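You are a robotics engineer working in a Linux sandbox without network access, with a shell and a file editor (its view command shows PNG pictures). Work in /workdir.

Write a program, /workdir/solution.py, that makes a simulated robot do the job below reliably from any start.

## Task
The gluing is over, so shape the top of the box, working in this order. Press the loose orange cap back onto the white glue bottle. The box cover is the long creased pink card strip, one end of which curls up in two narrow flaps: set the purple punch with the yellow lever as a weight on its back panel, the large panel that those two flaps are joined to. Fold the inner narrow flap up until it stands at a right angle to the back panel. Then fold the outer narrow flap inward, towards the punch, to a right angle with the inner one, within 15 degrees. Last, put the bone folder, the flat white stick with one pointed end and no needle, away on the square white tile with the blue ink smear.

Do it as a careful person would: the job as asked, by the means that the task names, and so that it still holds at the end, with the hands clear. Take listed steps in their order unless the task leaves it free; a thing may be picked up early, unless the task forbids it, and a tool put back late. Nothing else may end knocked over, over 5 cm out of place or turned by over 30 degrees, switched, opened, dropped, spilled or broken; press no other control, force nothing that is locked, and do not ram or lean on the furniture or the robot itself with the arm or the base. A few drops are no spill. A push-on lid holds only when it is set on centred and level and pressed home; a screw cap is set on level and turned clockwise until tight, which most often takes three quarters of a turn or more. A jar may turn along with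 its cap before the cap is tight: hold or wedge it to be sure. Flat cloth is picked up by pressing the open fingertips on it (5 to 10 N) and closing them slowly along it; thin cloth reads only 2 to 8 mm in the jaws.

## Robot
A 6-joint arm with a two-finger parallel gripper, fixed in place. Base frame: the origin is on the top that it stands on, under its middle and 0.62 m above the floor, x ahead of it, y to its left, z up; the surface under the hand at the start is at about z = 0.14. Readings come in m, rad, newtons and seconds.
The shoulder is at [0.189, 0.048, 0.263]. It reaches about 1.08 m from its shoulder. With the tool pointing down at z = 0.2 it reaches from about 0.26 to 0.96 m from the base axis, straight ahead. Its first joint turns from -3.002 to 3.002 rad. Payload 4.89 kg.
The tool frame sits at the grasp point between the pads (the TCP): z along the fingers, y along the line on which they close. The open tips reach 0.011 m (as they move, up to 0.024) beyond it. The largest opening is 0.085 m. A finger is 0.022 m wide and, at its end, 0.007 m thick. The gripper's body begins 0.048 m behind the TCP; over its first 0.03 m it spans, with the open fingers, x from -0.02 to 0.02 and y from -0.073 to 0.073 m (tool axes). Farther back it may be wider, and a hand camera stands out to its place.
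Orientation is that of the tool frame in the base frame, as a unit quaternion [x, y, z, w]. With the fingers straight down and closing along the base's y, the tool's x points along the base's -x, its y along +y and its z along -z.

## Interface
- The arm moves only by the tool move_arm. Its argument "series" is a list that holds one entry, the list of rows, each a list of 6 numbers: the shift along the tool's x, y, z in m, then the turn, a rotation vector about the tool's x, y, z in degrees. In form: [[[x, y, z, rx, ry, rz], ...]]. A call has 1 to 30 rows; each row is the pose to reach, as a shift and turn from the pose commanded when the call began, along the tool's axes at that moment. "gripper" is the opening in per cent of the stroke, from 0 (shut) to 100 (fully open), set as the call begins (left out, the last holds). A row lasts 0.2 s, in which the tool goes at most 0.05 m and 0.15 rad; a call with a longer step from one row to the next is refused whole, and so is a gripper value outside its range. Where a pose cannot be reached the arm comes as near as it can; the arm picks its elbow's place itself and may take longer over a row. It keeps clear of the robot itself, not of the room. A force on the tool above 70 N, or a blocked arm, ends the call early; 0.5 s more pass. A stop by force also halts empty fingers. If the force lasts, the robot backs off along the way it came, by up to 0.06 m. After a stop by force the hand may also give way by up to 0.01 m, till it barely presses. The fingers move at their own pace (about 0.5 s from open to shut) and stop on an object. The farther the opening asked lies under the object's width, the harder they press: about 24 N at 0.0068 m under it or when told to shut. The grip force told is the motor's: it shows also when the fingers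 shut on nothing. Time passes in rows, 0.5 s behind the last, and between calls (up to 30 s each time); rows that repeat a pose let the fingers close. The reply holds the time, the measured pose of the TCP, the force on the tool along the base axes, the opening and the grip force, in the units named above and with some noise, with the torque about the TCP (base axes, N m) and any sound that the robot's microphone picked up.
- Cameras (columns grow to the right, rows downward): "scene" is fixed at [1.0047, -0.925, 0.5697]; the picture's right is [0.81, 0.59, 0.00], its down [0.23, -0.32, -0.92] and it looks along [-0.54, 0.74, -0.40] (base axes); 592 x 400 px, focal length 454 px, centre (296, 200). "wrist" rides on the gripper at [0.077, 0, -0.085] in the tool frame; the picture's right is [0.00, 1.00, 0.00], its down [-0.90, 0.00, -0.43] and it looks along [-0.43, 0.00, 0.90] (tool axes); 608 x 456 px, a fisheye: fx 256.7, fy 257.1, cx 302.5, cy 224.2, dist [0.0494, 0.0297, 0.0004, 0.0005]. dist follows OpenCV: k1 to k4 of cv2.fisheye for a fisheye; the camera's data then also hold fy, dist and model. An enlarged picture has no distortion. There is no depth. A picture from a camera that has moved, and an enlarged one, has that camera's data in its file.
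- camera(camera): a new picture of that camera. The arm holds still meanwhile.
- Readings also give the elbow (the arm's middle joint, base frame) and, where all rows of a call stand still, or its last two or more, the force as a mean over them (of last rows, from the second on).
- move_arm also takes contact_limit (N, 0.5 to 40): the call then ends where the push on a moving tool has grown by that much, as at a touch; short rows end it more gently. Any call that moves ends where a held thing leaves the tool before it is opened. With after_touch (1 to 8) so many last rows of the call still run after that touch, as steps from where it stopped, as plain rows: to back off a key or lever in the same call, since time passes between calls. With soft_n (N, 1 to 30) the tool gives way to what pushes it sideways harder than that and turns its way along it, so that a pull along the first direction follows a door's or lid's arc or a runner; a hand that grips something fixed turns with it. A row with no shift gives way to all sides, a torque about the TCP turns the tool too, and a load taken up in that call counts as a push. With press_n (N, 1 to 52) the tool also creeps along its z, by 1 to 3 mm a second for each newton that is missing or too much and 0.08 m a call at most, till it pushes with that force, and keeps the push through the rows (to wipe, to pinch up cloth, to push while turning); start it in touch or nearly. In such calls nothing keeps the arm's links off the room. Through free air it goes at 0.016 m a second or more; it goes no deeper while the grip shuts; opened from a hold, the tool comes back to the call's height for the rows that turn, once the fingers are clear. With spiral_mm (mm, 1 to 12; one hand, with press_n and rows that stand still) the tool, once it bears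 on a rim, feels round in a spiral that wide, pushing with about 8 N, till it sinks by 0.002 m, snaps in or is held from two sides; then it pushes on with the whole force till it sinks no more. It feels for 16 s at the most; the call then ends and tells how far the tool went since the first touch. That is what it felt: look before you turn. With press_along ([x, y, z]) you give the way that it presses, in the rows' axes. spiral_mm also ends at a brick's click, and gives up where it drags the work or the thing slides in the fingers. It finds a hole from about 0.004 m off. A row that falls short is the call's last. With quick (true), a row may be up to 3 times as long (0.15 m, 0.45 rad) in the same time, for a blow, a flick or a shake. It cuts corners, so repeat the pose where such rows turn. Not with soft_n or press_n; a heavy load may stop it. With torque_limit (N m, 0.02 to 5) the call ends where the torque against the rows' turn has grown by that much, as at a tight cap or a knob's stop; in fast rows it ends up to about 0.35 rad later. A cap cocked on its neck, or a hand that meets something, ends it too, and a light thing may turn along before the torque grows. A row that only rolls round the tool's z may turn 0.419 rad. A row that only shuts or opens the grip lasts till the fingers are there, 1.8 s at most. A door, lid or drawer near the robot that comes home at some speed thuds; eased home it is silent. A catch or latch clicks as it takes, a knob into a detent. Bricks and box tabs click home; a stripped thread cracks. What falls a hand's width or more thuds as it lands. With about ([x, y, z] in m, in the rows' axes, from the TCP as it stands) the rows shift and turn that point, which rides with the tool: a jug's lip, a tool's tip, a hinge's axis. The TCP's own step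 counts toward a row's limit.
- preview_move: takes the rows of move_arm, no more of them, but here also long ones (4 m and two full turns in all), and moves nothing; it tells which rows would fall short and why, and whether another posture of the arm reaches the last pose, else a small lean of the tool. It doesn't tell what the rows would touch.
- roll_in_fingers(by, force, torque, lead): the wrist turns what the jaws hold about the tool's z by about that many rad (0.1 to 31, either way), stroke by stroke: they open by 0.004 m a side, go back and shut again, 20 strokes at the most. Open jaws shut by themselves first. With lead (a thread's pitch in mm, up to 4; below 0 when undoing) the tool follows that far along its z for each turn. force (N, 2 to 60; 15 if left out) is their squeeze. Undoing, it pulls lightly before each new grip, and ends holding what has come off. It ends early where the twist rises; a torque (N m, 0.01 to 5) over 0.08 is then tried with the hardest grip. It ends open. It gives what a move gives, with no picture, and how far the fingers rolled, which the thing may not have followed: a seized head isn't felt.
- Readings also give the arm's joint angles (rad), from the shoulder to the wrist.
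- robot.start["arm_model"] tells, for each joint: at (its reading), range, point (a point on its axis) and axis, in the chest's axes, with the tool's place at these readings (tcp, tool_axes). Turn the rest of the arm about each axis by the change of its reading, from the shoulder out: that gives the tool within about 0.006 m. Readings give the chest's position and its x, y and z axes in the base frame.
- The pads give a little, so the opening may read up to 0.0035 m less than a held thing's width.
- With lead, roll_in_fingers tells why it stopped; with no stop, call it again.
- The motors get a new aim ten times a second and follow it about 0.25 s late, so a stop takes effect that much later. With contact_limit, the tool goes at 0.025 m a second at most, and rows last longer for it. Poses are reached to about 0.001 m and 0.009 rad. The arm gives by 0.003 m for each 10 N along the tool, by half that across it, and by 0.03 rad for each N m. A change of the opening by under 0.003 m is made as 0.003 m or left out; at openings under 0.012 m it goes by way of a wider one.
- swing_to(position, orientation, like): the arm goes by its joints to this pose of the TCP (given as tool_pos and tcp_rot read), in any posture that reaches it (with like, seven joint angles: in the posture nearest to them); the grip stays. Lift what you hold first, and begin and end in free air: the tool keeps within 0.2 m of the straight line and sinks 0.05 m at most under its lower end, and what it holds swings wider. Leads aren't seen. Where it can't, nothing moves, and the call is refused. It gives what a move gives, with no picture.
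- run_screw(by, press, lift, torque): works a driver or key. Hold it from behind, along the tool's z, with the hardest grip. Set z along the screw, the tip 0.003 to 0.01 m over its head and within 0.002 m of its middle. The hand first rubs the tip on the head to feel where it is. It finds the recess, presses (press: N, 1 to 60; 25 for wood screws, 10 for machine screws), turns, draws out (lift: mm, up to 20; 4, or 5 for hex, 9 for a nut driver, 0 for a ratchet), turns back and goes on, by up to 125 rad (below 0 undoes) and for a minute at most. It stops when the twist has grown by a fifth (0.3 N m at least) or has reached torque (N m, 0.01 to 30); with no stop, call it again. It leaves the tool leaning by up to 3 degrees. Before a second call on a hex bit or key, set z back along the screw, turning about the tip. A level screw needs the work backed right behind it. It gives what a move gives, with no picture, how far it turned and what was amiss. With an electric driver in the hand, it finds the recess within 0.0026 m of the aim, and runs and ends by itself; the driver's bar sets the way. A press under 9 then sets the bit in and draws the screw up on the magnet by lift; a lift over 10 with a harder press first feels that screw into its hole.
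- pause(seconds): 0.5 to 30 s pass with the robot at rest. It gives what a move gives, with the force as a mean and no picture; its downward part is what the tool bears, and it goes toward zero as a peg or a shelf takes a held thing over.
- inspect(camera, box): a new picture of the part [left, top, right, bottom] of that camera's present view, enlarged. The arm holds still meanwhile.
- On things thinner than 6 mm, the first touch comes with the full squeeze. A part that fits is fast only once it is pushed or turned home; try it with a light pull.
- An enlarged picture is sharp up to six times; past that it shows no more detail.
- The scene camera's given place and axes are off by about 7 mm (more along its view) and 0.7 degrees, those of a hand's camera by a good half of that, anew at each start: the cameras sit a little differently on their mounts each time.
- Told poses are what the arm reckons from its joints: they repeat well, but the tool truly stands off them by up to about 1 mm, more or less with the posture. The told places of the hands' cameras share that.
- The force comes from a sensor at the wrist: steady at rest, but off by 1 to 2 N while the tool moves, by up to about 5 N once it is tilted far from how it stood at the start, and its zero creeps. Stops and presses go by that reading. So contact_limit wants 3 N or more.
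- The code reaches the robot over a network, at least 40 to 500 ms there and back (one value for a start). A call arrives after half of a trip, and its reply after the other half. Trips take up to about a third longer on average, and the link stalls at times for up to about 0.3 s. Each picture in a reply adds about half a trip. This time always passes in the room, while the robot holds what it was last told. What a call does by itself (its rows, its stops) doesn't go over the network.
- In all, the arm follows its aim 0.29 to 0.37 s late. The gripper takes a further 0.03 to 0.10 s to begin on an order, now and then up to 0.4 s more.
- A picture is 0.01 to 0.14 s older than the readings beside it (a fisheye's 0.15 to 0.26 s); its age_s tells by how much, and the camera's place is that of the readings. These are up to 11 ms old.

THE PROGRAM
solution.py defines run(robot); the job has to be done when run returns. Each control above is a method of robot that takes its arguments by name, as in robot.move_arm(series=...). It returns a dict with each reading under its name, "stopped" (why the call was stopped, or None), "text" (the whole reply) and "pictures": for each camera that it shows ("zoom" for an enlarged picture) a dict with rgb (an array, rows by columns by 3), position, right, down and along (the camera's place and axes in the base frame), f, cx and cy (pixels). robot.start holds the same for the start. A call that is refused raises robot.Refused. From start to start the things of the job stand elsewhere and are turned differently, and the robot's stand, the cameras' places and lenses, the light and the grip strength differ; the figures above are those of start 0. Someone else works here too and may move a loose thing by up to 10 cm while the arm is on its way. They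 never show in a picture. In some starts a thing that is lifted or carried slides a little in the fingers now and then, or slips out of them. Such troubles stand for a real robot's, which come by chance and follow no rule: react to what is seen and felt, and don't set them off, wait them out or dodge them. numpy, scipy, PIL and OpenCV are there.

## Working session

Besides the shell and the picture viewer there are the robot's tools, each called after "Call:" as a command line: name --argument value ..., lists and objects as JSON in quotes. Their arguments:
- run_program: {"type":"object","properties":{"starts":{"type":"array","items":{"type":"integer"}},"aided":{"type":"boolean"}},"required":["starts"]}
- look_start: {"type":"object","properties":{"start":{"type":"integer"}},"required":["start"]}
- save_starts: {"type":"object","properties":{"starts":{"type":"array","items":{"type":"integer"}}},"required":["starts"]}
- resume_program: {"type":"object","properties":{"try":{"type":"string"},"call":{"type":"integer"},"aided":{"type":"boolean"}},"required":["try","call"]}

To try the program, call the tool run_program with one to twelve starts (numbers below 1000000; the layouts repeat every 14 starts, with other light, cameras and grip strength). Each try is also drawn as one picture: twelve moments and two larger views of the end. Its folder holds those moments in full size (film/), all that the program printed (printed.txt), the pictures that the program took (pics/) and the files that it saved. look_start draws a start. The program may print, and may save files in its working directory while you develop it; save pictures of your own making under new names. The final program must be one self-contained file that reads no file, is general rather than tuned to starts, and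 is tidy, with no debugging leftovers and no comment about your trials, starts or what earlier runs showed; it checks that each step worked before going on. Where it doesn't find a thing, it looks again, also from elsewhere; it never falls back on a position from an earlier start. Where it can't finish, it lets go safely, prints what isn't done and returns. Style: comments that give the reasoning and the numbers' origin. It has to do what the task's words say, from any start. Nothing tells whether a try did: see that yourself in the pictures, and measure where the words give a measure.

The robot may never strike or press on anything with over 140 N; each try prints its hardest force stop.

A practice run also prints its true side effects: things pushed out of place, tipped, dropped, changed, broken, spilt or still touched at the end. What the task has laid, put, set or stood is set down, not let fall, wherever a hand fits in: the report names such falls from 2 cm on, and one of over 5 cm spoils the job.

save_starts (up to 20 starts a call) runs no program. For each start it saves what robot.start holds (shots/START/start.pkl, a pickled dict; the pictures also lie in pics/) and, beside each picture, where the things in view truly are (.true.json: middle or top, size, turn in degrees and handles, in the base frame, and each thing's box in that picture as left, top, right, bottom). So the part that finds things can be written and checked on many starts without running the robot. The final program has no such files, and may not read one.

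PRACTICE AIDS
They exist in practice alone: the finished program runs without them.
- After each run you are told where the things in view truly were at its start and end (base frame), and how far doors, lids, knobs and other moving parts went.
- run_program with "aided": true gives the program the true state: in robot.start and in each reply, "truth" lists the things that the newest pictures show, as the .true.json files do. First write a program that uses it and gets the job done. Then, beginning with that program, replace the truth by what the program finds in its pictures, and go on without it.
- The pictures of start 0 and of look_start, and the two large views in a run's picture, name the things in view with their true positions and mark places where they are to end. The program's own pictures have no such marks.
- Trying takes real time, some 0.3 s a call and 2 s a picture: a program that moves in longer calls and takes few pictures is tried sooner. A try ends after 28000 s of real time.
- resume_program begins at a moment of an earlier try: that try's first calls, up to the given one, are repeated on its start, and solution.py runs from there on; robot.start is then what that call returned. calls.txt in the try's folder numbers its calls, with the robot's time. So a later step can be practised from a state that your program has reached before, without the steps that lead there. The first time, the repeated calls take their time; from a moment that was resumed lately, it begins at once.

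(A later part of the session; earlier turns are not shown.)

View /workdir/dev/sc0.png

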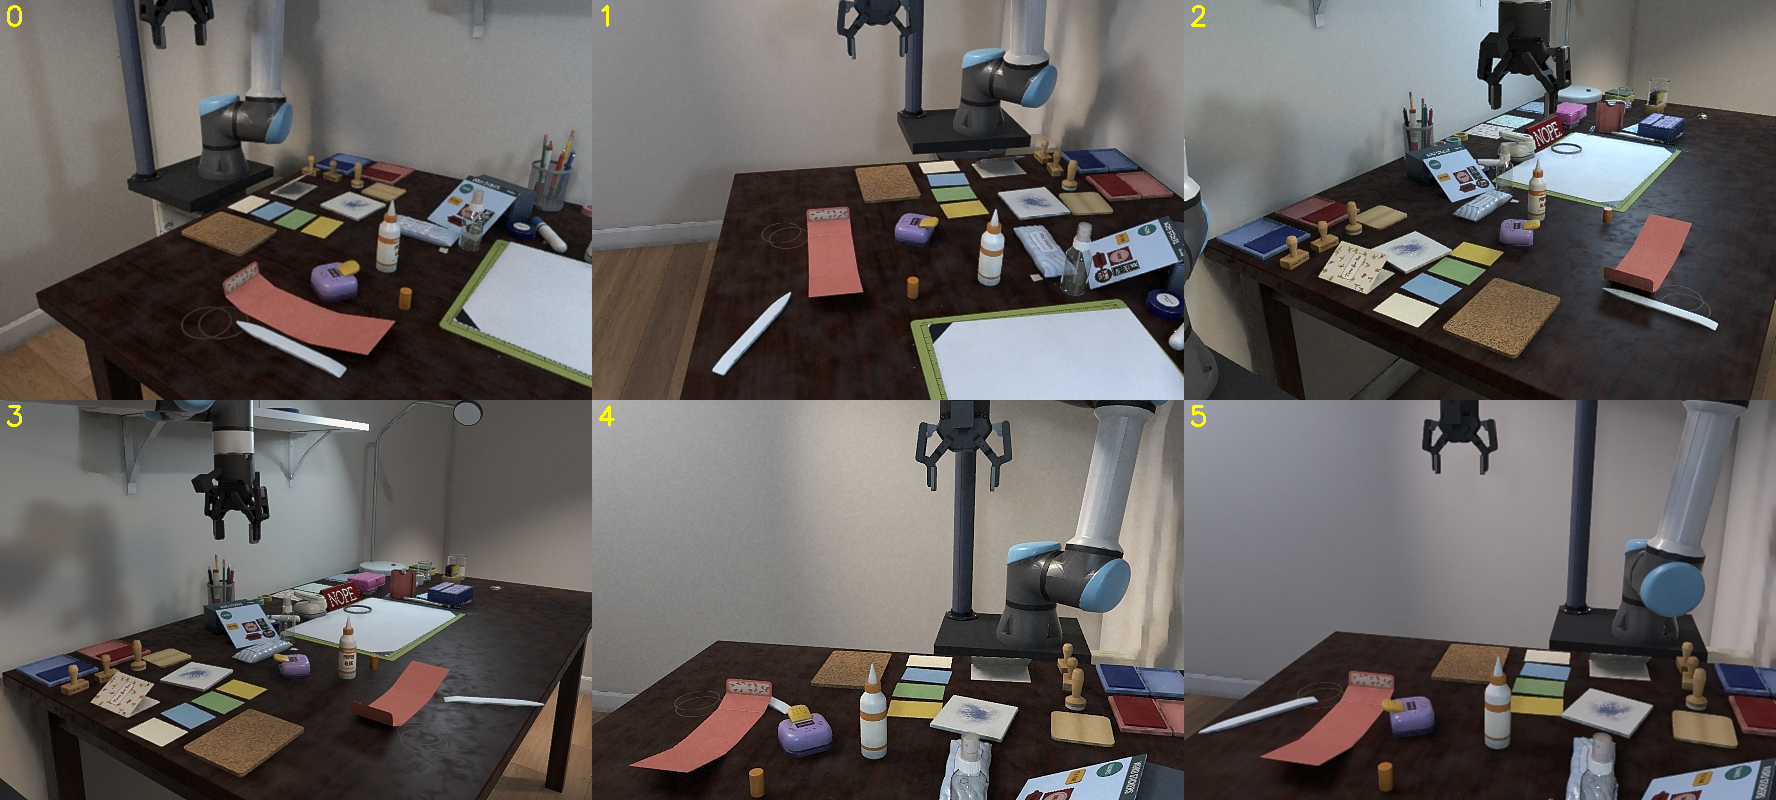

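View /workdir/dev/wr0.png

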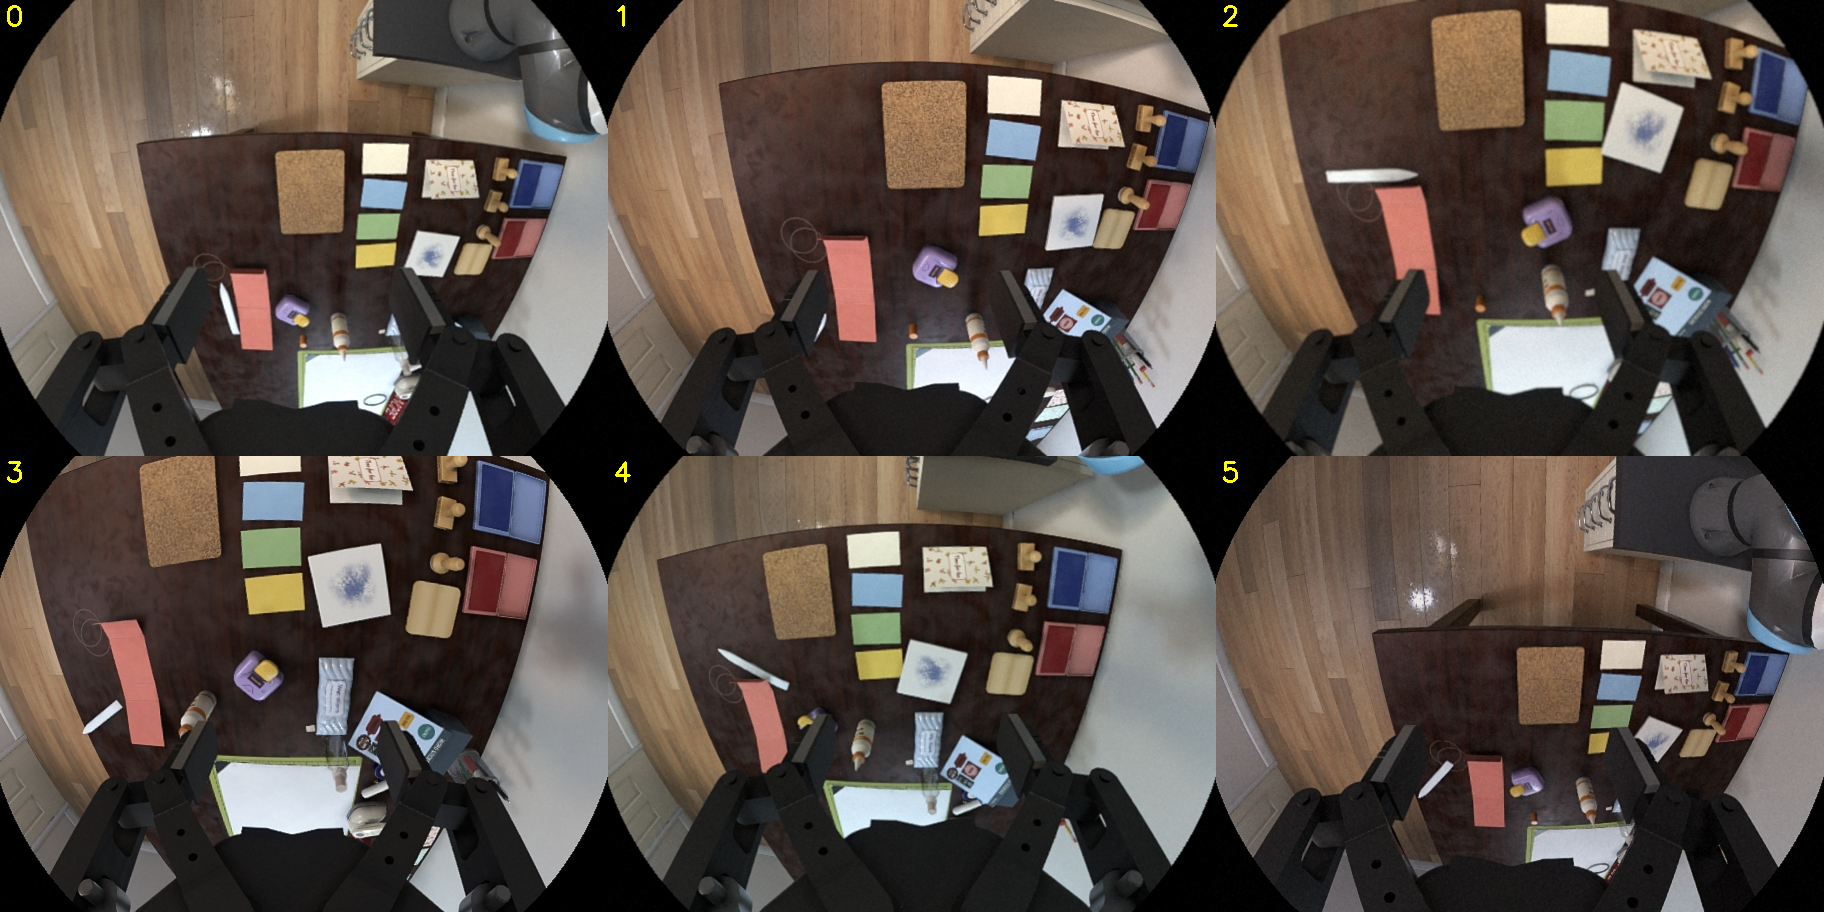

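View /workdir/dev/sc1.png

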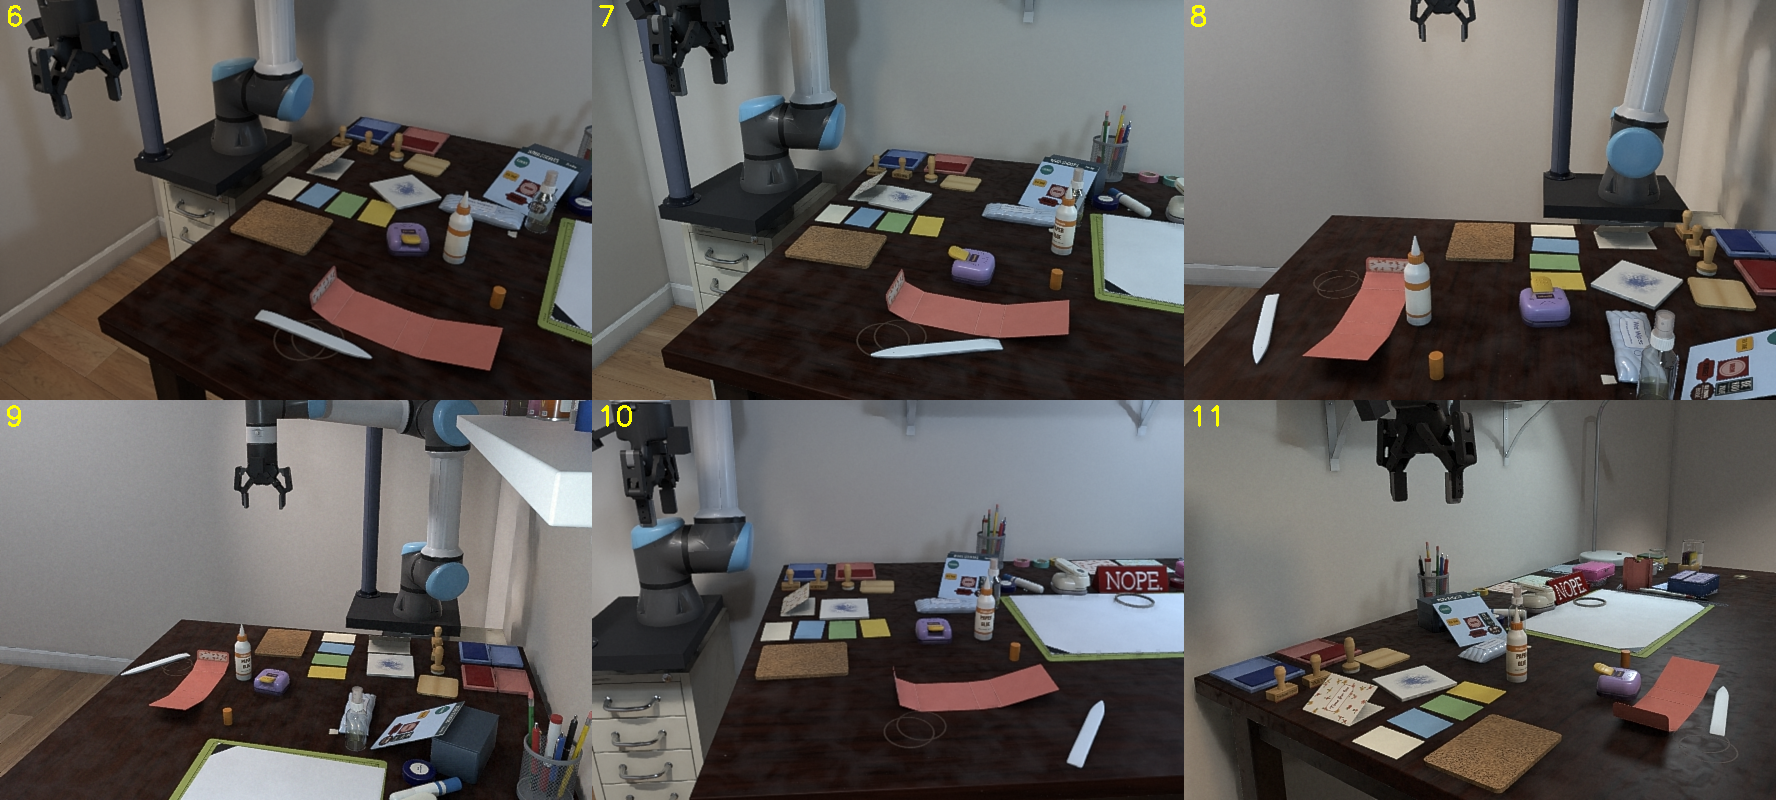

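View /workdir/dev/sc2.png

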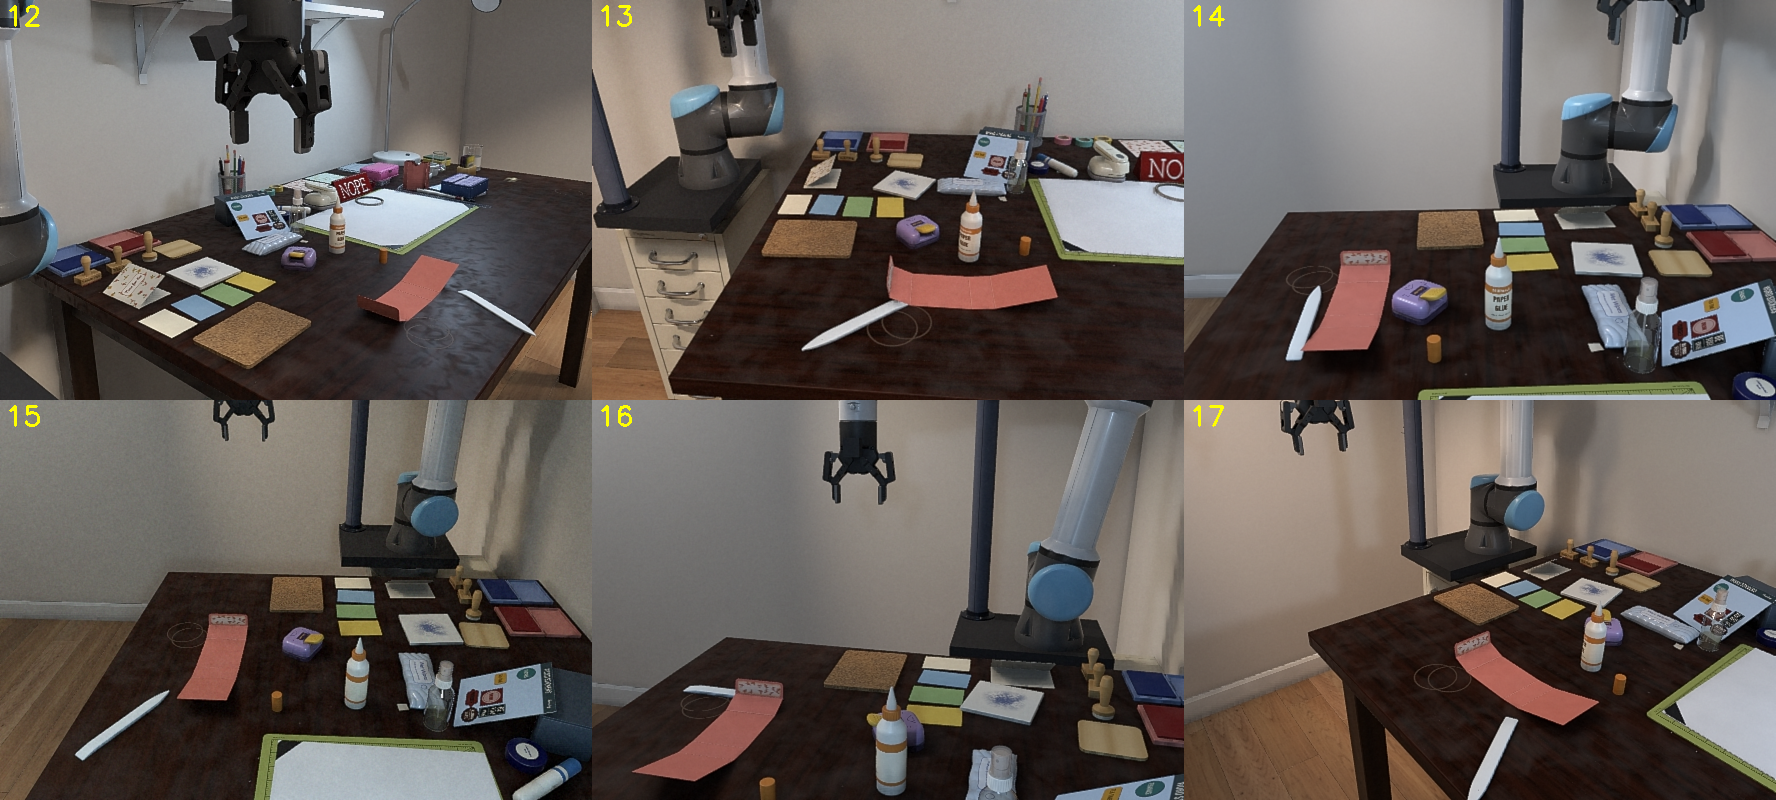

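```bash
cd /workdir; cat > dev/lib0.py <<'E'
import numpy as np, cv2, time, pickle
from scipy.spatial.transform import Rotation as Rot

def down(yaw=0.0, pitch=0.0):
    """tool down, yaw (deg) about base z, pitch (deg) about the tool's y"""
    return Rot.from_euler('z',yaw,degrees=True)*Rot.from_quat([0,1,0,0])*Rot.from_euler('y',pitch,degrees=True)

class Arm:
    def __init__(s, robot):
        s.r=robot; s.last=robot.start; s.sync()
    def sync(s):
        s.p=np.array(s.last['tool_pos'],float); s.R=Rot.from_quat(s.last['tcp_rot'])
    @property
    def pos(s): return np.array(s.last['tool_pos'],float)
    def path(s, poses, step=0.04, turn=0.13, hold=0, **kw):
        rows=[]; p,R=s.p,s.R
        for q,Q in poses:
            q=np.array(q,float); Q=R if Q is None else Q
            rv=(R.inv()*Q).as_rotvec()
            n=max(1,int(np.ceil(max(np.linalg.norm(q-p)/step,np.linalg.norm(rv)/turn))))
            for i in range(1,n+1): rows.append((p+(q-p)*i/n,R*Rot.from_rotvec(rv*i/n)))
            p,R=q,Q
        rows+= [rows[-1]]*hold
        while rows:
            part,rows=rows[:30],rows[30:]
            ser=[[*s.R.inv().apply(q-s.p),*(s.R.inv()*Q).as_rotvec(degrees=True)] for q,Q in part]
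            s.last=s.r.move_arm(series=[[[float(v) for v in r] for r in ser]],**kw)
            if s.last['stopped']:
                s.sync(); return s.last
            s.p,s.R=part[-1]
        return s.last
    def go(s,p,R=None,**kw): return s.path([(p,R)],**kw)
    def grip(s,w,n=3): return s.path([(s.p,s.R)],hold=n-1,gripper=float(np.clip(w/0.085*100,0,100)))
def thing(rep,name):
    for t in rep.get('truth',[]):
        if t['name']==name: return t
E
cat dev/lib0.py > solution.py; cat >> solution.py <<'E'
def run(robot):
    a=Arm(robot)
    print(robot.start.keys()); print(type(robot.start['truth']), robot.start['truth'])
    r=a.go([0.66,-0.40,0.40],down(0))
    print({k:v for k,v in r.items() if k not in('pictures',)}); print(r['pictures'].keys())
    r=robot.camera(camera='wrist'); print(r['text'], r['pictures'].keys(), r.keys())
    r=a.go([0.66,-0.47,0.25],down(0)); print(r['text'])
    r=robot.inspect(camera='wrist',box=[200,100,400,300]); print(r['text'], {k:v for k,v in r['pictures']['zoom'].items() if k!='rgb'},r['pictures']['zoom']['rgb'].shape)
    r=a.go([0.68,-0.37,0.24],down(0)); print(r['text'])
    r=robot.inspect(camera='wrist',box=[220,150,380,310])
    r=a.go([0.68,-0.37,0.36],down(0)); 
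    r=a.go([0.73,-0.264,0.36],down(0)); print(r['text'])
    r=robot.inspect(camera='wrist',box=[220,150,380,310])
    r=robot.inspect(camera='scene',box=[340,190,440,320])
    r=robot.inspect(camera='scene',box=[290,240,390,320])
    r=robot.inspect(camera='scene',box=[210,250,330,340])
    for t in r['truth']: print(t)
E
```

```text
(no output)
```

Call:
run_program --starts '[0]' --aided true

```text
start 0: the program ran to its end; ended at 16 s after 12 calls; force stops 0; side effects: none; picture: runs/002_start0/film.png
truly, at the start (base frame, m): glue bottle middle [0.727, -0.264, 0.206], turned 100.0 degrees; corner punch middle [0.685, -0.376, 0.155], turned -34.0 degrees; box cover back panel top [0.65, -0.47, 0.141], turned 90.0 degrees; box top flap middle [0.588, -0.47, 0.147], turned to 21.9 degrees (shut 90.0, open 0.0); flowered closing flap middle [0.569, -0.47, 0.166], turned to 57.0 degrees (shut 90.0, open 0.0); bone folder middle [0.707, -0.532, 0.143], turned -177.0 degrees; ink mixing tile middle [0.547, -0.067, 0.144], turned -98.0 degrees; cork piercing mat middle [0.41, -0.335, 0.143], turned 2.0 degrees; gift card blank middle [0.343, -0.2, 0.14], turned 2.0 degrees; gift card blank middle [0.411, -0.196, 0.14], turned -3.0 degrees; gift card blank middle [0.479, -0.2, 0.14], turned 1.0 degrees
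truly, at the end (base frame, m): glue bottle middle [0.727, -0.264, 0.206], turned 100.0 degrees; corner punch middle [0.685, -0.376, 0.155], turned -34.0 degrees; box cover back panel top [0.65, -0.47, 0.141], turned 90.0 degrees; box top flap middle [0.588, -0.47, 0.147], turned to 21.9 degrees (shut 90.0, open 0.0); flowered closing flap middle [0.569, -0.47, 0.166], turned to 57.0 degrees (shut 90.0, open 0.0); bone folder middle [0.707, -0.532, 0.143], turned -177.0 degrees; ink mixing tile middle [0.547, -0.067, 0.144], turned -98.0 degrees; corner punch lever middle [0.7, -0.353, 0.174], turned to -0.0 degrees (shut 0.0, open 30.0); spray bottle cap middle [0.822, -0.094, 0.246], turned 150.0 degrees; spray button middle [0.822, -0.094, 0.248], slid to -0.0 (shut 0.0, open 0.006); glue bottle cap middle [0.8, -0.35, 0.155], turned 0.0 degrees; paper scrap middle [0.788, -0.141, 0.141], its own corners [[0.782, -0.15, 0.143], [0.796, -0.148, 0.141], [0.794, -0.132, 0.142], [0.78, -0.134, 0.141]], 100% lying open; small spray bottle middle [0.822, -0.094, 0.191], turned 150.0 degrees; wet wipe pack middle [0.722, -0.102, 0.15]; box front flap middle [0.775, -0.47, 0.157], turned to 12.0 degrees (shut 90.0, open 0.0); gift card blank middle [0.547, -0.196, 0.14], turned 4.0 degrees
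truly, parts that move: box top flap turns from 90 (shut) to 0 (open) degrees: 21.9 at the start, 21.9 to 21.9 on the way, 21.9 at the end; flowered closing flap turns from 90 (shut) to 0 (open) degrees: 57 at the start, 57 to 57 on the way, 57 at the end; corner punch lever turns from 0 (shut) to 30 (open) degrees: -0 at the start, -0 to -0 on the way, -0 at the end; box bottom flap turns from 90 (shut) to 0 (open) degrees: 5.4 at the start, 5.4 to 5.4 on the way, 5.4 at the end; box front flap turns from 90 (shut) to 0 (open) degrees: 12 at the start, 12 to 12 on the way, 12 at the end; spray button slides from 0 (shut) to 6 (open) mm: -0 at the start, -0 to -0 on the way, -0 at the end
.171]}
{'name': 'box cover back panel', 'top': [0.65, -0.47, 0.141], 'size': [0.08, 0.092], 'yaw': 90.0}
{'name': 'box top flap', 'centre': [0.588, -0.47, 0.147], 'handles': [[0.575, -0.47, 0.152]], 'moves': 'turns', 'axis': [0.0, 1.0, 0.0], 'pivot': [0.604, -0.47, 0.14], 'now': 21.9, 'shut_open': [90.0, 0.0]}
{'name': 'flowered closing flap', 'centre': [0.569, -0.47, 0.166], 'handles': [[0.567, -0.47, 0.174]], 'moves': 'turns', 'axis': [0.0, 1.0, 0.0], 'pivot': [0.572, -0.47, 0.153], 'now': 57.0, 'shut_open': [90.0, 0.0]}
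{'name': 'bone folder', 'centre': [0.707, -0.532, 0.143], 'size': [0.177, 0.02, 0.007], 'yaw': -177.0, 'tilt': 0, 'foot_top_z': [0.14, 0.147]}
{'name': 'ink mixing tile', 'centre': [0.547, -0.067, 0.144], 'size': [0.108, 0.108, 0.007], 'yaw': -98.0, 'tilt': 0, 'foot_top_z': [0.14, 0.147]}
{'name': 'corner punch lever', 'centre': [0.7, -0.353, 0.174], 'handles': [[0.702, -0.351, 0.178]], 'moves': 'turns', 'axis': [-0.83, 0.55, 0.0], 'pivot': [0.692, -0.366, 0.17], 'now': -0.0, 'shut_open': [0.0, 30.0]}
{'name': 'spray bottle cap', 'centre': [0.822, -0.094, 0.246], 'size': [0.02, 0.02, 0.024], 'yaw': 150.0, 'tilt': 0, 'foot_top_z': [0.235, 0.258]}
{'name': 'spray button', 'centre': [0.822, -0.094, 0.248], 'handles': [[0.822, -0.094, 0.255]], 'moves': 'slides', 'axis': [0.0, 0.0, -1.0], 'now': -0.0, 'shut_open': [0.0, 0.006]}
{'name': 'glue bottle cap', 'centre': [0.8, -0.35, 0.155], 'size': [0.017, 0.017, 0.03], 'yaw': 0.0, 'tilt': 0, 'foot_top_z': [0.14, 0.17]}
{'name': 'paper scrap', 'centre': [0.788, -0.141, 0.141], 'corners': [[0.794, -0.132, 0.142], [0.78, -0.134, 0.141], [0.782, -0.15, 0.143], [0.796, -0.148, 0.141]], 'top_z': 0.143, 'own_corners': [[0.782, -0.15, 0.143], [0.796, -0.148, 0.141], [0.794, -0.132, 0.142], [0.78, -0.134, 0.141]], 'lies_open': 1.0}
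{'name': 'small spray bottle', 'centre': [0.822, -0.094, 0.191], 'size': [0.039, 0.039, 0.101], 'yaw': 150.0, 'tilt': 0, 'foot_top_z': [0.14, 0.241]}
{'name': 'wet wipe pack', 'centre': [0.722, -0.102, 0.15], 'corners': [[0.792, -0.08, 0.144], [0.649, -0.074, 0.149], [0.652, -0.124, 0.144], [0.794, -0.13, 0.149]], 'top_z': 0.161}
{'name': 'box front flap', 'centre': [0.775, -0.47, 0.157], 'handles': [[0.815, -0.47, 0.17]], 'moves': 'turns', 'axis': [0.0, -1.0, 0.0], 'pivot': [0.731, -0.47, 0.144], 'now': 12.0, 'shut_open': [90.0, 0.0]}
{'name': 'gift card blank', 'centre': [0.547, -0.196, 0.14], 'size': [0.055, 0.085, 0.001], 'yaw': 4.0, 'tilt': 0, 'foot_top_z': [0.14, 0.141]}
```

```bash
cd /workdir; ls -R runs/002_start0 | head -70; head -c 7000 runs/002_start0/printed.txt | cut -c1-1500; cat runs/002_start0/calls.txt | cut -c1-250
```

```text
runs/002_start0:
calls.txt
film
film.png
pics
printed.txt
solution.py

runs/002_start0/film:
00_0s.png
01_0s.png
02_6s.png
03_6s.png
04_6s.png
05_6s.png
06_13s.png
07_13s.png
08_13s.png
09_13s.png
10_16s.png
11_16s.png

runs/002_start0/pics:
000_scene.json
000_scene.png
000_wrist.json
000_wrist.png
002_wrist.json
002_wrist.png
005_zoom.json
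005_zoom.png
007_zoom.json
007_zoom.png
011_zoom.json
011_zoom.png
012_zoom.json
012_zoom.png
013_zoom.json
013_zoom.png
014_zoom.json
014_zoom.png
dict_keys(['stopped', 'text', 'time_s', 'tool_pos', 'tcp_rot', 'ft_force', 'torque', 'gripper_width', 'gripper_force', 'joint angles', 'elbow', 'chest position', 'chest axes', 'truth', 'pictures', 'arm_model'])
<class 'list'> [{'name': 'glue bottle', 'centre': [0.727, -0.264, 0.206], 'size': [0.035, 0.035, 0.132], 'yaw': 100.0, 'tilt': 0, 'foot_top_z': [0.14, 0.272]}, {'name': 'corner punch', 'centre': [0.685, -0.376, 0.155], 'size': [0.069, 0.064, 0.03], 'yaw': -34.0, 'tilt': 0, 'foot_top_z': [0.14, 0.171]}, {'name': 'box cover back panel', 'top': [0.65, -0.47, 0.141], 'size': [0.08, 0.092], 'yaw': 90.0}, {'name': 'box top flap', 'centre': [0.588, -0.47, 0.147], 'handles': [[0.575, -0.47, 0.152]], 'moves': 'turns', 'axis': [0.0, 1.0, 0.0], 'pivot': [0.604, -0.47, 0.14], 'now': 21.9, 'shut_open': [90.0, 0.0]}, {'name': 'flowered closing flap', 'centre': [0.569, -0.47, 0.166], 'handles': [[0.567, -0.47, 0.174]], 'moves': 'turns', 'axis': [0.0, 1.0, 0.0], 'pivot': [0.572, -0.47, 0.153], 'now': 57.0, 'shut_open': [90.0, 0.0]}, {'name': 'bone folder', 'centre': [0.707, -0.532, 0.143], 'size': [0.177, 0.02, 0.007], 'yaw': -177.0, 'tilt': 0, 'foot_top_z': [0.14, 0.147]}, {'name': 'ink mixing tile', 'centre': [0.547, -0.067, 0.144], 'size': [0.108, 0.108, 0.007], 'yaw': -98.0, 'tilt': 0, 'foot_top_z': [0.14, 0.147]}, {'name': 'cork piercing mat', 'centre': [0.41, -0.335, 0.143], 'size': [0.16, 0.12, 0.006], 'yaw': 2.0, 'tilt': 0, 'foot_top_z': [0.14, 0.146]}, {'name': 'gift card blank', 'centre': [0.343, -0.2, 0.14], 'size': [0.055, 0.085, 0.001], 'yaw': 2.0, 'tilt': 0, 'foot_top_z': [0.14, 0.141]}, {'name': 'gift card blank', 'centre':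 [0.411, -0.196, 0.14], 'size': [0.055, 0.085, 0.001],
{'stopped': None, 'text': "time_s: 2.9\ntool_pos: [0.66, -0.3993, 0.3997]\ntcp_rot: [0.0, 1.0, -0.001, -0.002]\nft_force: [0.3, -0.3, -0.8]\ntorque: [0.02, 0.04, -0.01]\ngripper_width: 0.0852\ngripper_force: 0.1\njoint angles: [-0.773, 0.534, 0.0, 1.004, 1.536, 1.574, -0.773]\nelbow: [0.2199, -0.146, 0.629]\njoints allow a turn about the tool's z of: [3.84, -2.269]\nchest position: [-0.0002, -0.0001, 0.2631]\nchest axes: [[1.0, 0.0, 0.0], [0.0, 1.0, 0.0], [0.0, 0.0, 1.0]]", 'time_s': 2.9, 'tool_pos': [0.66, -0.3993, 0.3997], 'tcp_rot': [0.0, 1.0, -0.001, -0.002], 'ft_force': [0.3, -0.3, -0.8], 'torque': [0.02, 0.04, -0.01], 'gripper_width': 0.0852, 'gripper_force': 0.1, 'joint angles': [-0.773, 0.534, 0.0, 1.004, 1.536, 1.574, -0.773], 'elbow': [0.2199, -0.146, 0.629], "joints allow a turn about the tool's z of": [3.84, -2.269], 'chest position': [-0.0002, -0.0001, 0.2631], 'chest axes': [[1.0, 0.0, 0.0], [0.0, 1.0, 0.0], [0.0, 0.0, 1.0]], 'truth': [{'name': 'glue bottle', 'centre': [0.727, -0.264, 0.206], 'size': [0.035, 0.035, 0.132], 'yaw': 100.0, 'tilt': 0, 'foot_top_z': [0.14, 0.272]}, {'name': 'corner punch', 'centre': [0.685, -0.376, 0.155], 'size': [0.069, 0.064, 0.03], 'yaw': -34.0, 'tilt': 0, 'foot_top_z': [0.14, 0.171]}, {'name': 'box cover back panel', 'top': [0.65, -0.47, 0.141], 'size': [0.08, 0.092], 'yaw': 90.0}, {'name': 'box top flap', 'centre': [0.588, -0.47, 0.147], 'handles': [[0.575, -0.47, 0.152]], 'moves': 'turns', 'axis': [0.0, 1.0, 0.0], 'pivot': [0.
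dict_keys([])
taken dict_keys(['wrist']) dict_keys(['stopped', 'text', 'taken', 'truth', 'pictures'])
time_s: 5.8
tool_pos: [0.6601, -0.4695, 0.2494]
tcp_rot: [0.0, 1.0, 0.0, -0.001]
ft_force: [0.3, 0.0, -0.1]
torque: [0.01, 0.04, 0.02]
gripper_width: 0.0852
gripper_force: 0.0
joint angles: [-0.84, 0.691, 0.0, 1.134, 1.824, 1.573, -0.841]
elbow: [0.246, -0.1971, 0.5901]
joints allow a turn about the tool's z of: [3.84, -2.094]
chest position: [-0.0002, -0.0001, 0.2631]
chest axes: [[1.0, -0.0001, 0.0], [0.0001, 1.0, 0.0], [0.0, 0.0, 1.0]]
2.72 times; it has an f, cx and cy of its own {'position': array([ 0.5832, -0.4701,  0.3339]), 'right': array([-0.    ,  1.    , -0.0025]), 'down': array([0.9036, 0.0011, 0.4283]), 'along': array([ 0.4283, -0.0023, -0.9036]), 'f': 697.2, 'cx': 312.0, 'cy': 382.4, 'age_s': 0.194} (608, 608, 3)
time_s: 8.3
tool_pos: [0.68, -0.3692, 0.2399]
tcp_rot: [0.0, 1.0, -0.002, -0.001]
ft_force: [0.2, -0.4, 0.0]
torque: [0.07, 0.03, -0.01]
gripper_width: 0.0852
gripper_force: 0.1
joint angles: [-0.723, 0.6, 0.0, 1.314, 1.915, 1.574, -0.723]
elbow: [0.2451, -0.153, 0.6142]
joints allow a turn about the tool's z of: [3.665, -2.269]
chest position: [-0.0002, -0.0001, 0.2631]
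chest axes: [[1.0, 0.0001, 0.0], [-0.0001, 1.0, 0.0], [0.0, 0.0, 1.0]]
time_s: 12.7
tool_pos: [0.7299, -0.2633, 0.36]
tcp_rot: [-0.001, 1.0, -0.002, -0.001]
ft_force: [0.5, 0.2, -0.4]
torque: [-0.05, 0.08, 0.0]
gripper_width: 0.0852
gripper_force: 0.0
joint angles: [-0.56, 0.534, 0.0, 1.107, 1.641, 1.574, -0
1 2.9 s move_arm
2 3.4 s camera
3 5.8 s move_arm
4 6.3 s inspect
5 8.3 s move_arm
6 8.8 s inspect
7 10.8 s move_arm
8 12.7 s move_arm
9 13.1 s inspect
10 13.9 s inspect
11 14.7 s inspect
12 15.5 s inspect
```

```bash
cd /workdir; cat > dev/m.py <<'E'
import sys, cv2, numpy as np
out=sys.argv[1]; cols=int(sys.argv[2]); H=int(sys.argv[3]); fs=sys.argv[4:]
ims=[]
for f in fs:
    im=cv2.imread(f); im=cv2.resize(im,(int(im.shape[1]*H/im.shape[0]),H),interpolation=cv2.INTER_AREA if im.shape[0]>H else cv2.INTER_CUBIC)
    cv2.putText(im,'/'.join(f.split('/')[-3::2])[-32:],(4,14),0,0.45,(0,255,255),1); ims.append(im)
rows=[np.hstack(ims[i:i+cols]) for i in range(0,len(ims),cols)]
W=max(r.shape[1] for r in rows)
cv2.imwrite(out,np.vstack([np.pad(r,((0,0),(0,W-r.shape[1]),(0,0))) for r in rows]))
E
python3 dev/m.py dev/a.png 3 500 runs/002_start0/pics/0{05,07,11,12,13,14}_zoom.png
```

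```text
(no output)
```

View /workdir/dev/a.png

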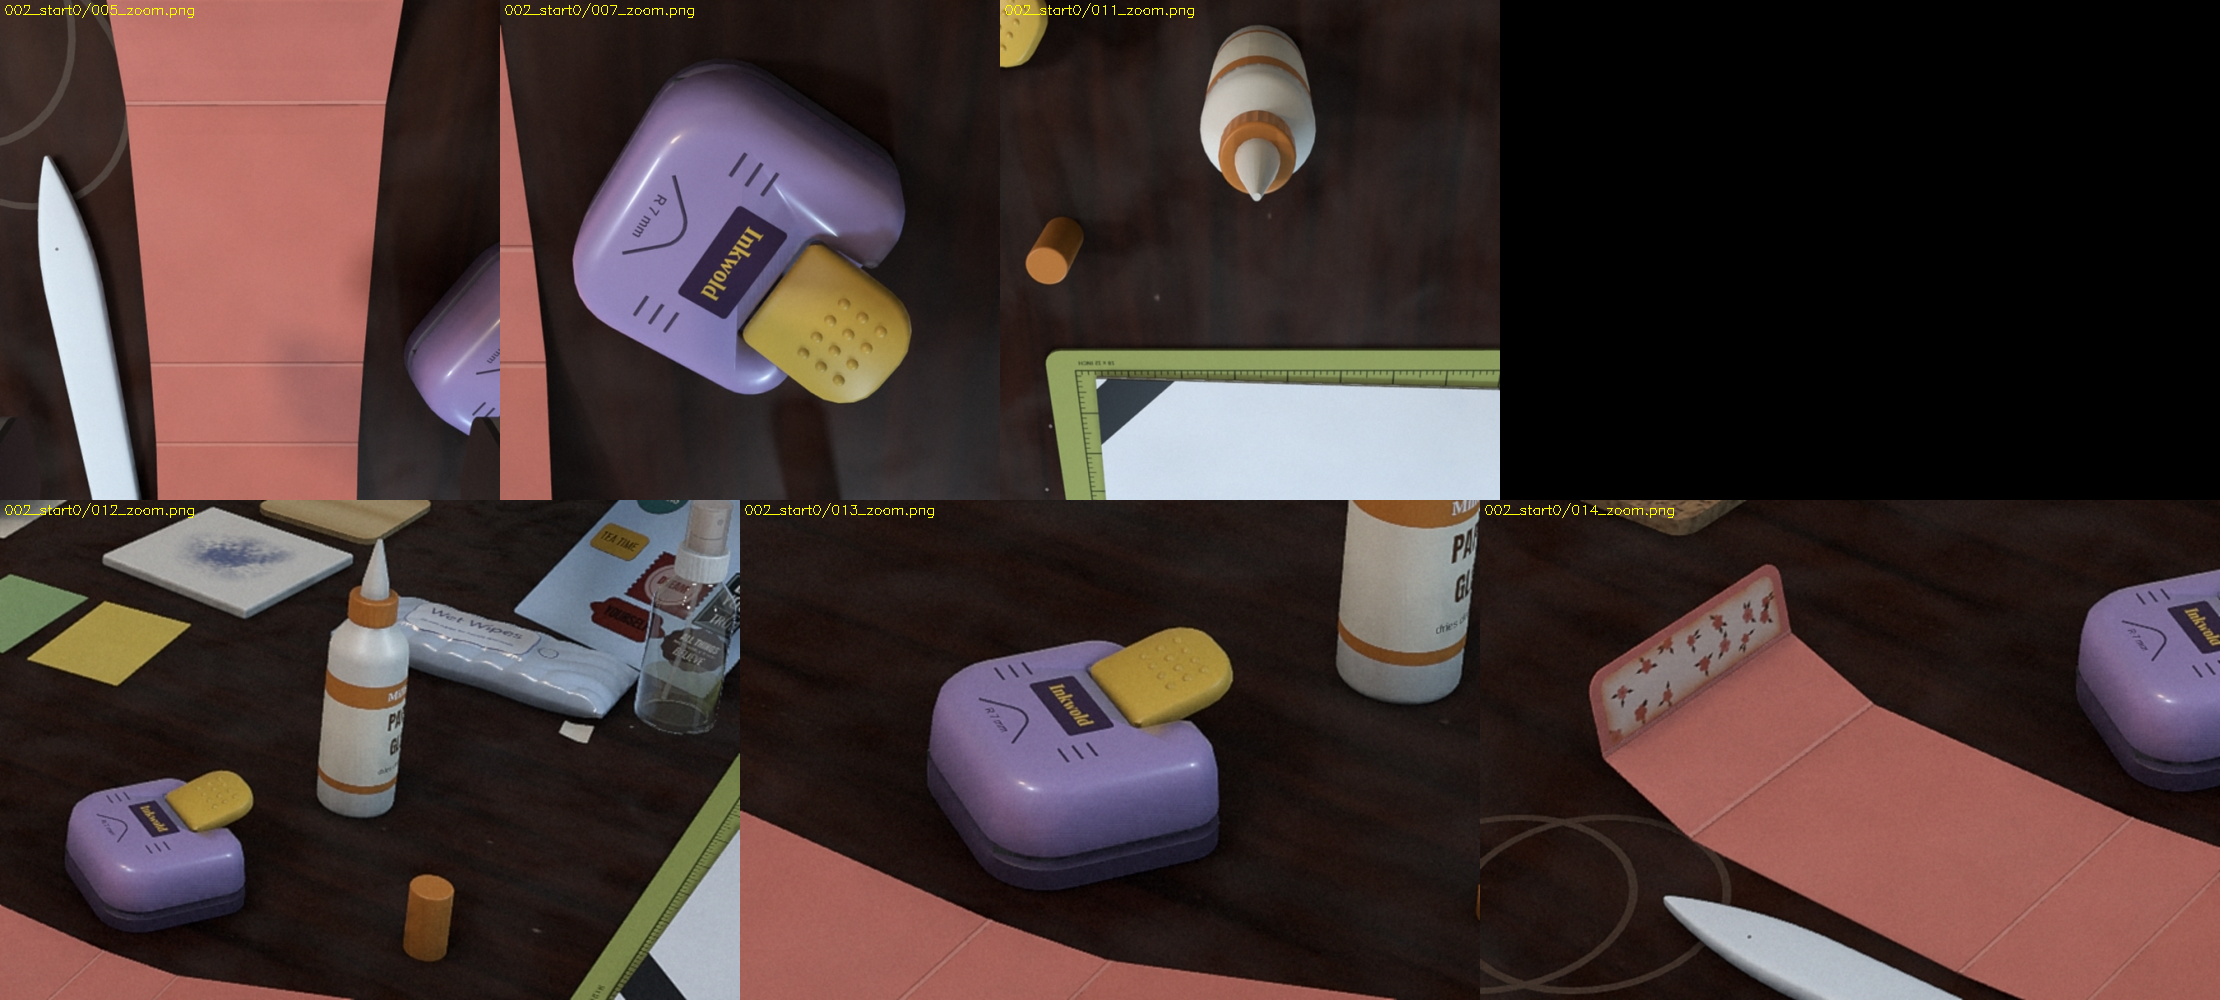

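```bash
cd /workdir; cat dev/lib0.py > solution.py; cat >> solution.py <<'E'
def brief(tag,r): print(tag,r['time_s'],r['tool_pos'],r['ft_force'],r['gripper_width'],r['gripper_force'],r['stopped'],[l for l in r['text'].split('\n') if l.split(':')[0] not in('time_s','tool_pos','tcp_rot','ft_force','torque','gripper_width','gripper_force','joint angles','elbow','chest position','chest axes',"joints allow a turn about the tool's z of")])
def run(robot):
    a=Arm(robot)
    a.go([0.74,-0.35,0.36],down(0))
    r=robot.camera(camera='wrist')
    cap=thing(r,'glue bottle cap'); bot=thing(r,'glue bottle'); pu=thing(r,'corner punch'); pan=thing(r,'box cover back panel')
    print(cap,bot)
    c=np.array(cap['centre']); b=np.array(bot['centre'])
    a.go([c[0],c[1],0.23],down(0),gripper=55)
    robot.camera(camera='wrist')
    brief('down',a.go([c[0],c[1],0.176],down(0),hold=2))
    brief('grip',a.grip(0.0))
    robot.camera(camera='wrist')
    brief('up',a.go([c[0],c[1],0.32]))
    brief('over',a.go([b[0],b[1],0.32],hold=2))
    r=robot.camera(camera='wrist'); print(thing(r,'glue bottle cap'))
    robot.inspect(camera='wrist',box=[230,230,380,380])
    robot.inspect(camera='scene',box=[340,150,440,280])
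    for i,lim in enumerate([5,10,15,20]):
        brief('press',a.go([b[0],b[1],0.268],step=0.003,contact_limit=lim))
        r=robot.inspect(camera='scene',box=[360,170,420,240]); print(thing(r,'glue bottle cap'),thing(r,'glue bottle'))
    brief('open',a.grip(0.04))
    a.go([b[0],b[1],0.32]); a.grip(0)
    r=robot.inspect(camera='scene',box=[360,170,420,240]); print(thing(r,'glue bottle cap'),thing(r,'glue bottle'))
    brief('touch',a.go([b[0],b[1],0.285],step=0.003,contact_limit=4))
    brief('press',a.path([(a.p,a.R)],hold=12,press_n=45))
    a.sync()
    a.go([b[0],b[1],0.34])
    r=robot.inspect(camera='scene',box=[360,170,420,240]); print(thing(r,'glue bottle cap'),thing(r,'glue bottle'))
    p=np.array(pu['centre']); yaw=pu['yaw']+90
    a.go([p[0],p[1],0.34],down(yaw),gripper=100)
    a.go([p[0],p[1],0.22]); robot.camera(camera='wrist')
    brief('down',a.go([p[0],p[1],0.166],step=0.02,hold=1))
    brief('grip',a.grip(0.055))
    robot.camera(camera='wrist')
    brief('up',a.go([p[0],p[1],0.21],hold=3))
    t=np.array(pan['top'])+[0.011,0,0]
    a.go([t[0],t[1],0.21],down(0))
    a.go([t[0],t[1],0.175])
    brief('set',a.go([t[0],t[1],0.16],step=0.003,contact_limit=4))
    brief('open',a.grip(0.085))
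    a.go([t[0],t[1],0.25])
    r=robot.camera(camera='wrist')
    for t in r['truth']: print(t)
E
```

```text
(no output)
```

Call:
run_program --starts '[0]' --aided true

```text
start 0: the program ran to its end; ended at 70 s after 41 calls; force stops 0; side effects: none; picture: runs/003_start0/film.png
truly, at the start (base frame, m): glue bottle middle [0.727, -0.264, 0.206], turned 100.0 degrees; corner punch middle [0.685, -0.376, 0.155], turned -34.0 degrees; box cover back panel top [0.65, -0.47, 0.141], turned 90.0 degrees; box top flap middle [0.588, -0.47, 0.147], turned to 21.9 degrees (shut 90.0, open 0.0); flowered closing flap middle [0.569, -0.47, 0.166], turned to 57.0 degrees (shut 90.0, open 0.0); bone folder middle [0.707, -0.532, 0.143], turned -177.0 degrees; ink mixing tile middle [0.547, -0.067, 0.144], turned -98.0 degrees; cork piercing mat middle [0.41, -0.335, 0.143], turned 2.0 degrees; gift card blank middle [0.343, -0.2, 0.14], turned 2.0 degrees; gift card blank middle [0.411, -0.196, 0.14], turned -3.0 degrees; gift card blank middle [0.479, -0.2, 0.14], turned 1.0 degrees
truly, at the end (base frame, m): glue bottle middle [0.727, -0.265, 0.206], turned 100.0 degrees; corner punch middle [0.66, -0.47, 0.156], turned -90.0 degrees; box cover back panel top [0.65, -0.471, 0.141], turned 90.0 degrees; box top flap middle [0.588, -0.471, 0.147], turned to 21.6 degrees (shut 90.0, open 0.0); flowered closing flap middle [0.569, -0.471, 0.165], turned to 57.0 degrees (shut 90.0, open 0.0); bone folder middle [0.707, -0.532, 0.143], turned -177.0 degrees; ink mixing tile middle [0.547, -0.067, 0.144], turned -98.0 degrees; corner punch lever middle [0.687, -0.47, 0.175], turned to -0.0 degrees (shut 0.0, open 30.0); box cover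 middle [0.65, -0.471, 0.14], turned 90.0 degrees; box bottom flap middle [0.714, -0.471, 0.142], turned to 5.4 degrees (shut 90.0, open 0.0); box front flap middle [0.775, -0.471, 0.157], turned to 11.9 degrees (shut 90.0, open 0.0); glue bottle cap middle [0.727, -0.265, 0.262], turned 0.0 degrees; cork piercing mat middle [0.41, -0.335, 0.143], turned 2.0 degrees; gift card blank middle [0.547, -0.196, 0.14], turned 4.0 degrees; gift card blank middle [0.479, -0.2, 0.14], turned 1.0 degrees; paper scrap middle [0.788, -0.141, 0.141], its own corners [[0.782, -0.15, 0.143], [0.796, -0.148, 0.141], [0.794, -0.132, 0.142], [0.78, -0.134, 0.141]], 100% lying open
truly, parts that move: box top flap turns from 90 (shut) to 0 (open) degrees: 21.9 at the start, 21.6 to 21.9 on the way, 21.6 at the end; flowered closing flap turns from 90 (shut) to 0 (open) degrees: 57 at the start, 57 to 57 on the way, 57 at the end; corner punch lever turns from 0 (shut) to 30 (open) degrees: -0 at the start, -0 to -0 on the way, -0 at the end; box front flap turns from 90 (shut) to 0 (open) degrees: 12 at the start, 11.9 to 12 on the way, 11.9 at the end; box bottom flap turns from 90 (shut) to 0 (open) degrees: 5.4 at the start, 5.4 to 5.5 on the way, 5.4 at the end; spray button slides from 0 (shut) to 6 (open) mm: -0 at the start, -0 to -0 on the way, -0 at the end
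_z': [0.141, 0.171]}
{'name': 'box cover back panel', 'top': [0.65, -0.471, 0.141], 'size': [0.08, 0.092], 'yaw': 90.0}
{'name': 'box top flap', 'centre': [0.588, -0.471, 0.147], 'handles': [[0.576, -0.471, 0.152]], 'moves': 'turns', 'axis': [0.0, 1.0, 0.0], 'pivot': [0.604, -0.471, 0.14], 'now': 21.6, 'shut_open': [90.0, 0.0]}
{'name': 'flowered closing flap', 'centre': [0.569, -0.471, 0.165], 'handles': [[0.568, -0.471, 0.174]], 'moves': 'turns', 'axis': [0.0, 1.0, 0.0], 'pivot': [0.572, -0.471, 0.153], 'now': 57.0, 'shut_open': [90.0, 0.0]}
{'name': 'bone folder', 'centre': [0.707, -0.532, 0.143], 'size': [0.177, 0.02, 0.007], 'yaw': -177.0, 'tilt': 0, 'foot_top_z': [0.14, 0.147]}
{'name': 'ink mixing tile', 'centre': [0.547, -0.067, 0.144], 'size': [0.108, 0.108, 0.007], 'yaw': -98.0, 'tilt': 0, 'foot_top_z': [0.14, 0.147]}
{'name': 'corner punch lever', 'centre': [0.687, -0.47, 0.175], 'handles': [[0.69, -0.47, 0.179]], 'moves': 'turns', 'axis': [0.0, 1.0, 0.0], 'pivot': [0.672, -0.47, 0.17], 'now': -0.0, 'shut_open': [0.0, 30.0]}
{'name': 'box cover', 'centre': [0.65, -0.471, 0.14], 'size': [0.08, 0.092, 0.001], 'yaw': 90.0, 'tilt': 0, 'foot_top_z': [0.14, 0.141]}
{'name': 'box bottom flap', 'centre': [0.714, -0.471, 0.142], 'handles': [[0.727, -0.471, 0.143]], 'moves': 'turns', 'axis': [0.0, -1.0, 0.0], 'pivot': [0.696, -0.471, 0.14], 'now': 5.4, 'shut_open': [90.0, 0.0]}
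{'name': 'box front flap', 'centre': [0.775, -0.471, 0.157], 'handles': [[0.815, -0.471, 0.17]], 'moves': 'turns', 'axis': [0.0, -1.0, 0.0], 'pivot': [0.731, -0.471, 0.144], 'now': 11.9, 'shut_open': [90.0, 0.0]}
{'name': 'glue bottle cap', 'centre': [0.727, -0.265, 0.262], 'size': [0.017, 0.017, 0.03], 'yaw': 0.0, 'tilt': 0, 'foot_top_z': [0.247, 0.277]}
{'name': 'cork piercing mat', 'centre': [0.41, -0.335, 0.143], 'size': [0.16, 0.12, 0.006], 'yaw': 2.0, 'tilt': 0, 'foot_top_z': [0.14, 0.146]}
{'name': 'gift card blank', 'centre': [0.547, -0.196, 0.14], 'size': [0.055, 0.085, 0.001], 'yaw': 4.0, 'tilt': 0, 'foot_top_z': [0.14, 0.141]}
{'name': 'gift card blank', 'centre': [0.479, -0.2, 0.14], 'size': [0.055, 0.085, 0.001], 'yaw': 1.0, 'tilt': 0, 'foot_top_z': [0.14, 0.141]}
{'name': 'paper scrap', 'centre': [0.788, -0.141, 0.141], 'corners': [[0.794, -0.132, 0.142], [0.78, -0.134, 0.141], [0.782, -0.15, 0.143], [0.796, -0.148, 0.141]], 'top_z': 0.143, 'own_corners': [[0.782, -0.15, 0.143], [0.796, -0.148, 0.141], [0.794, -0.132, 0.142], [0.78, -0.134, 0.141]], 'lies_open': 1.0}
```

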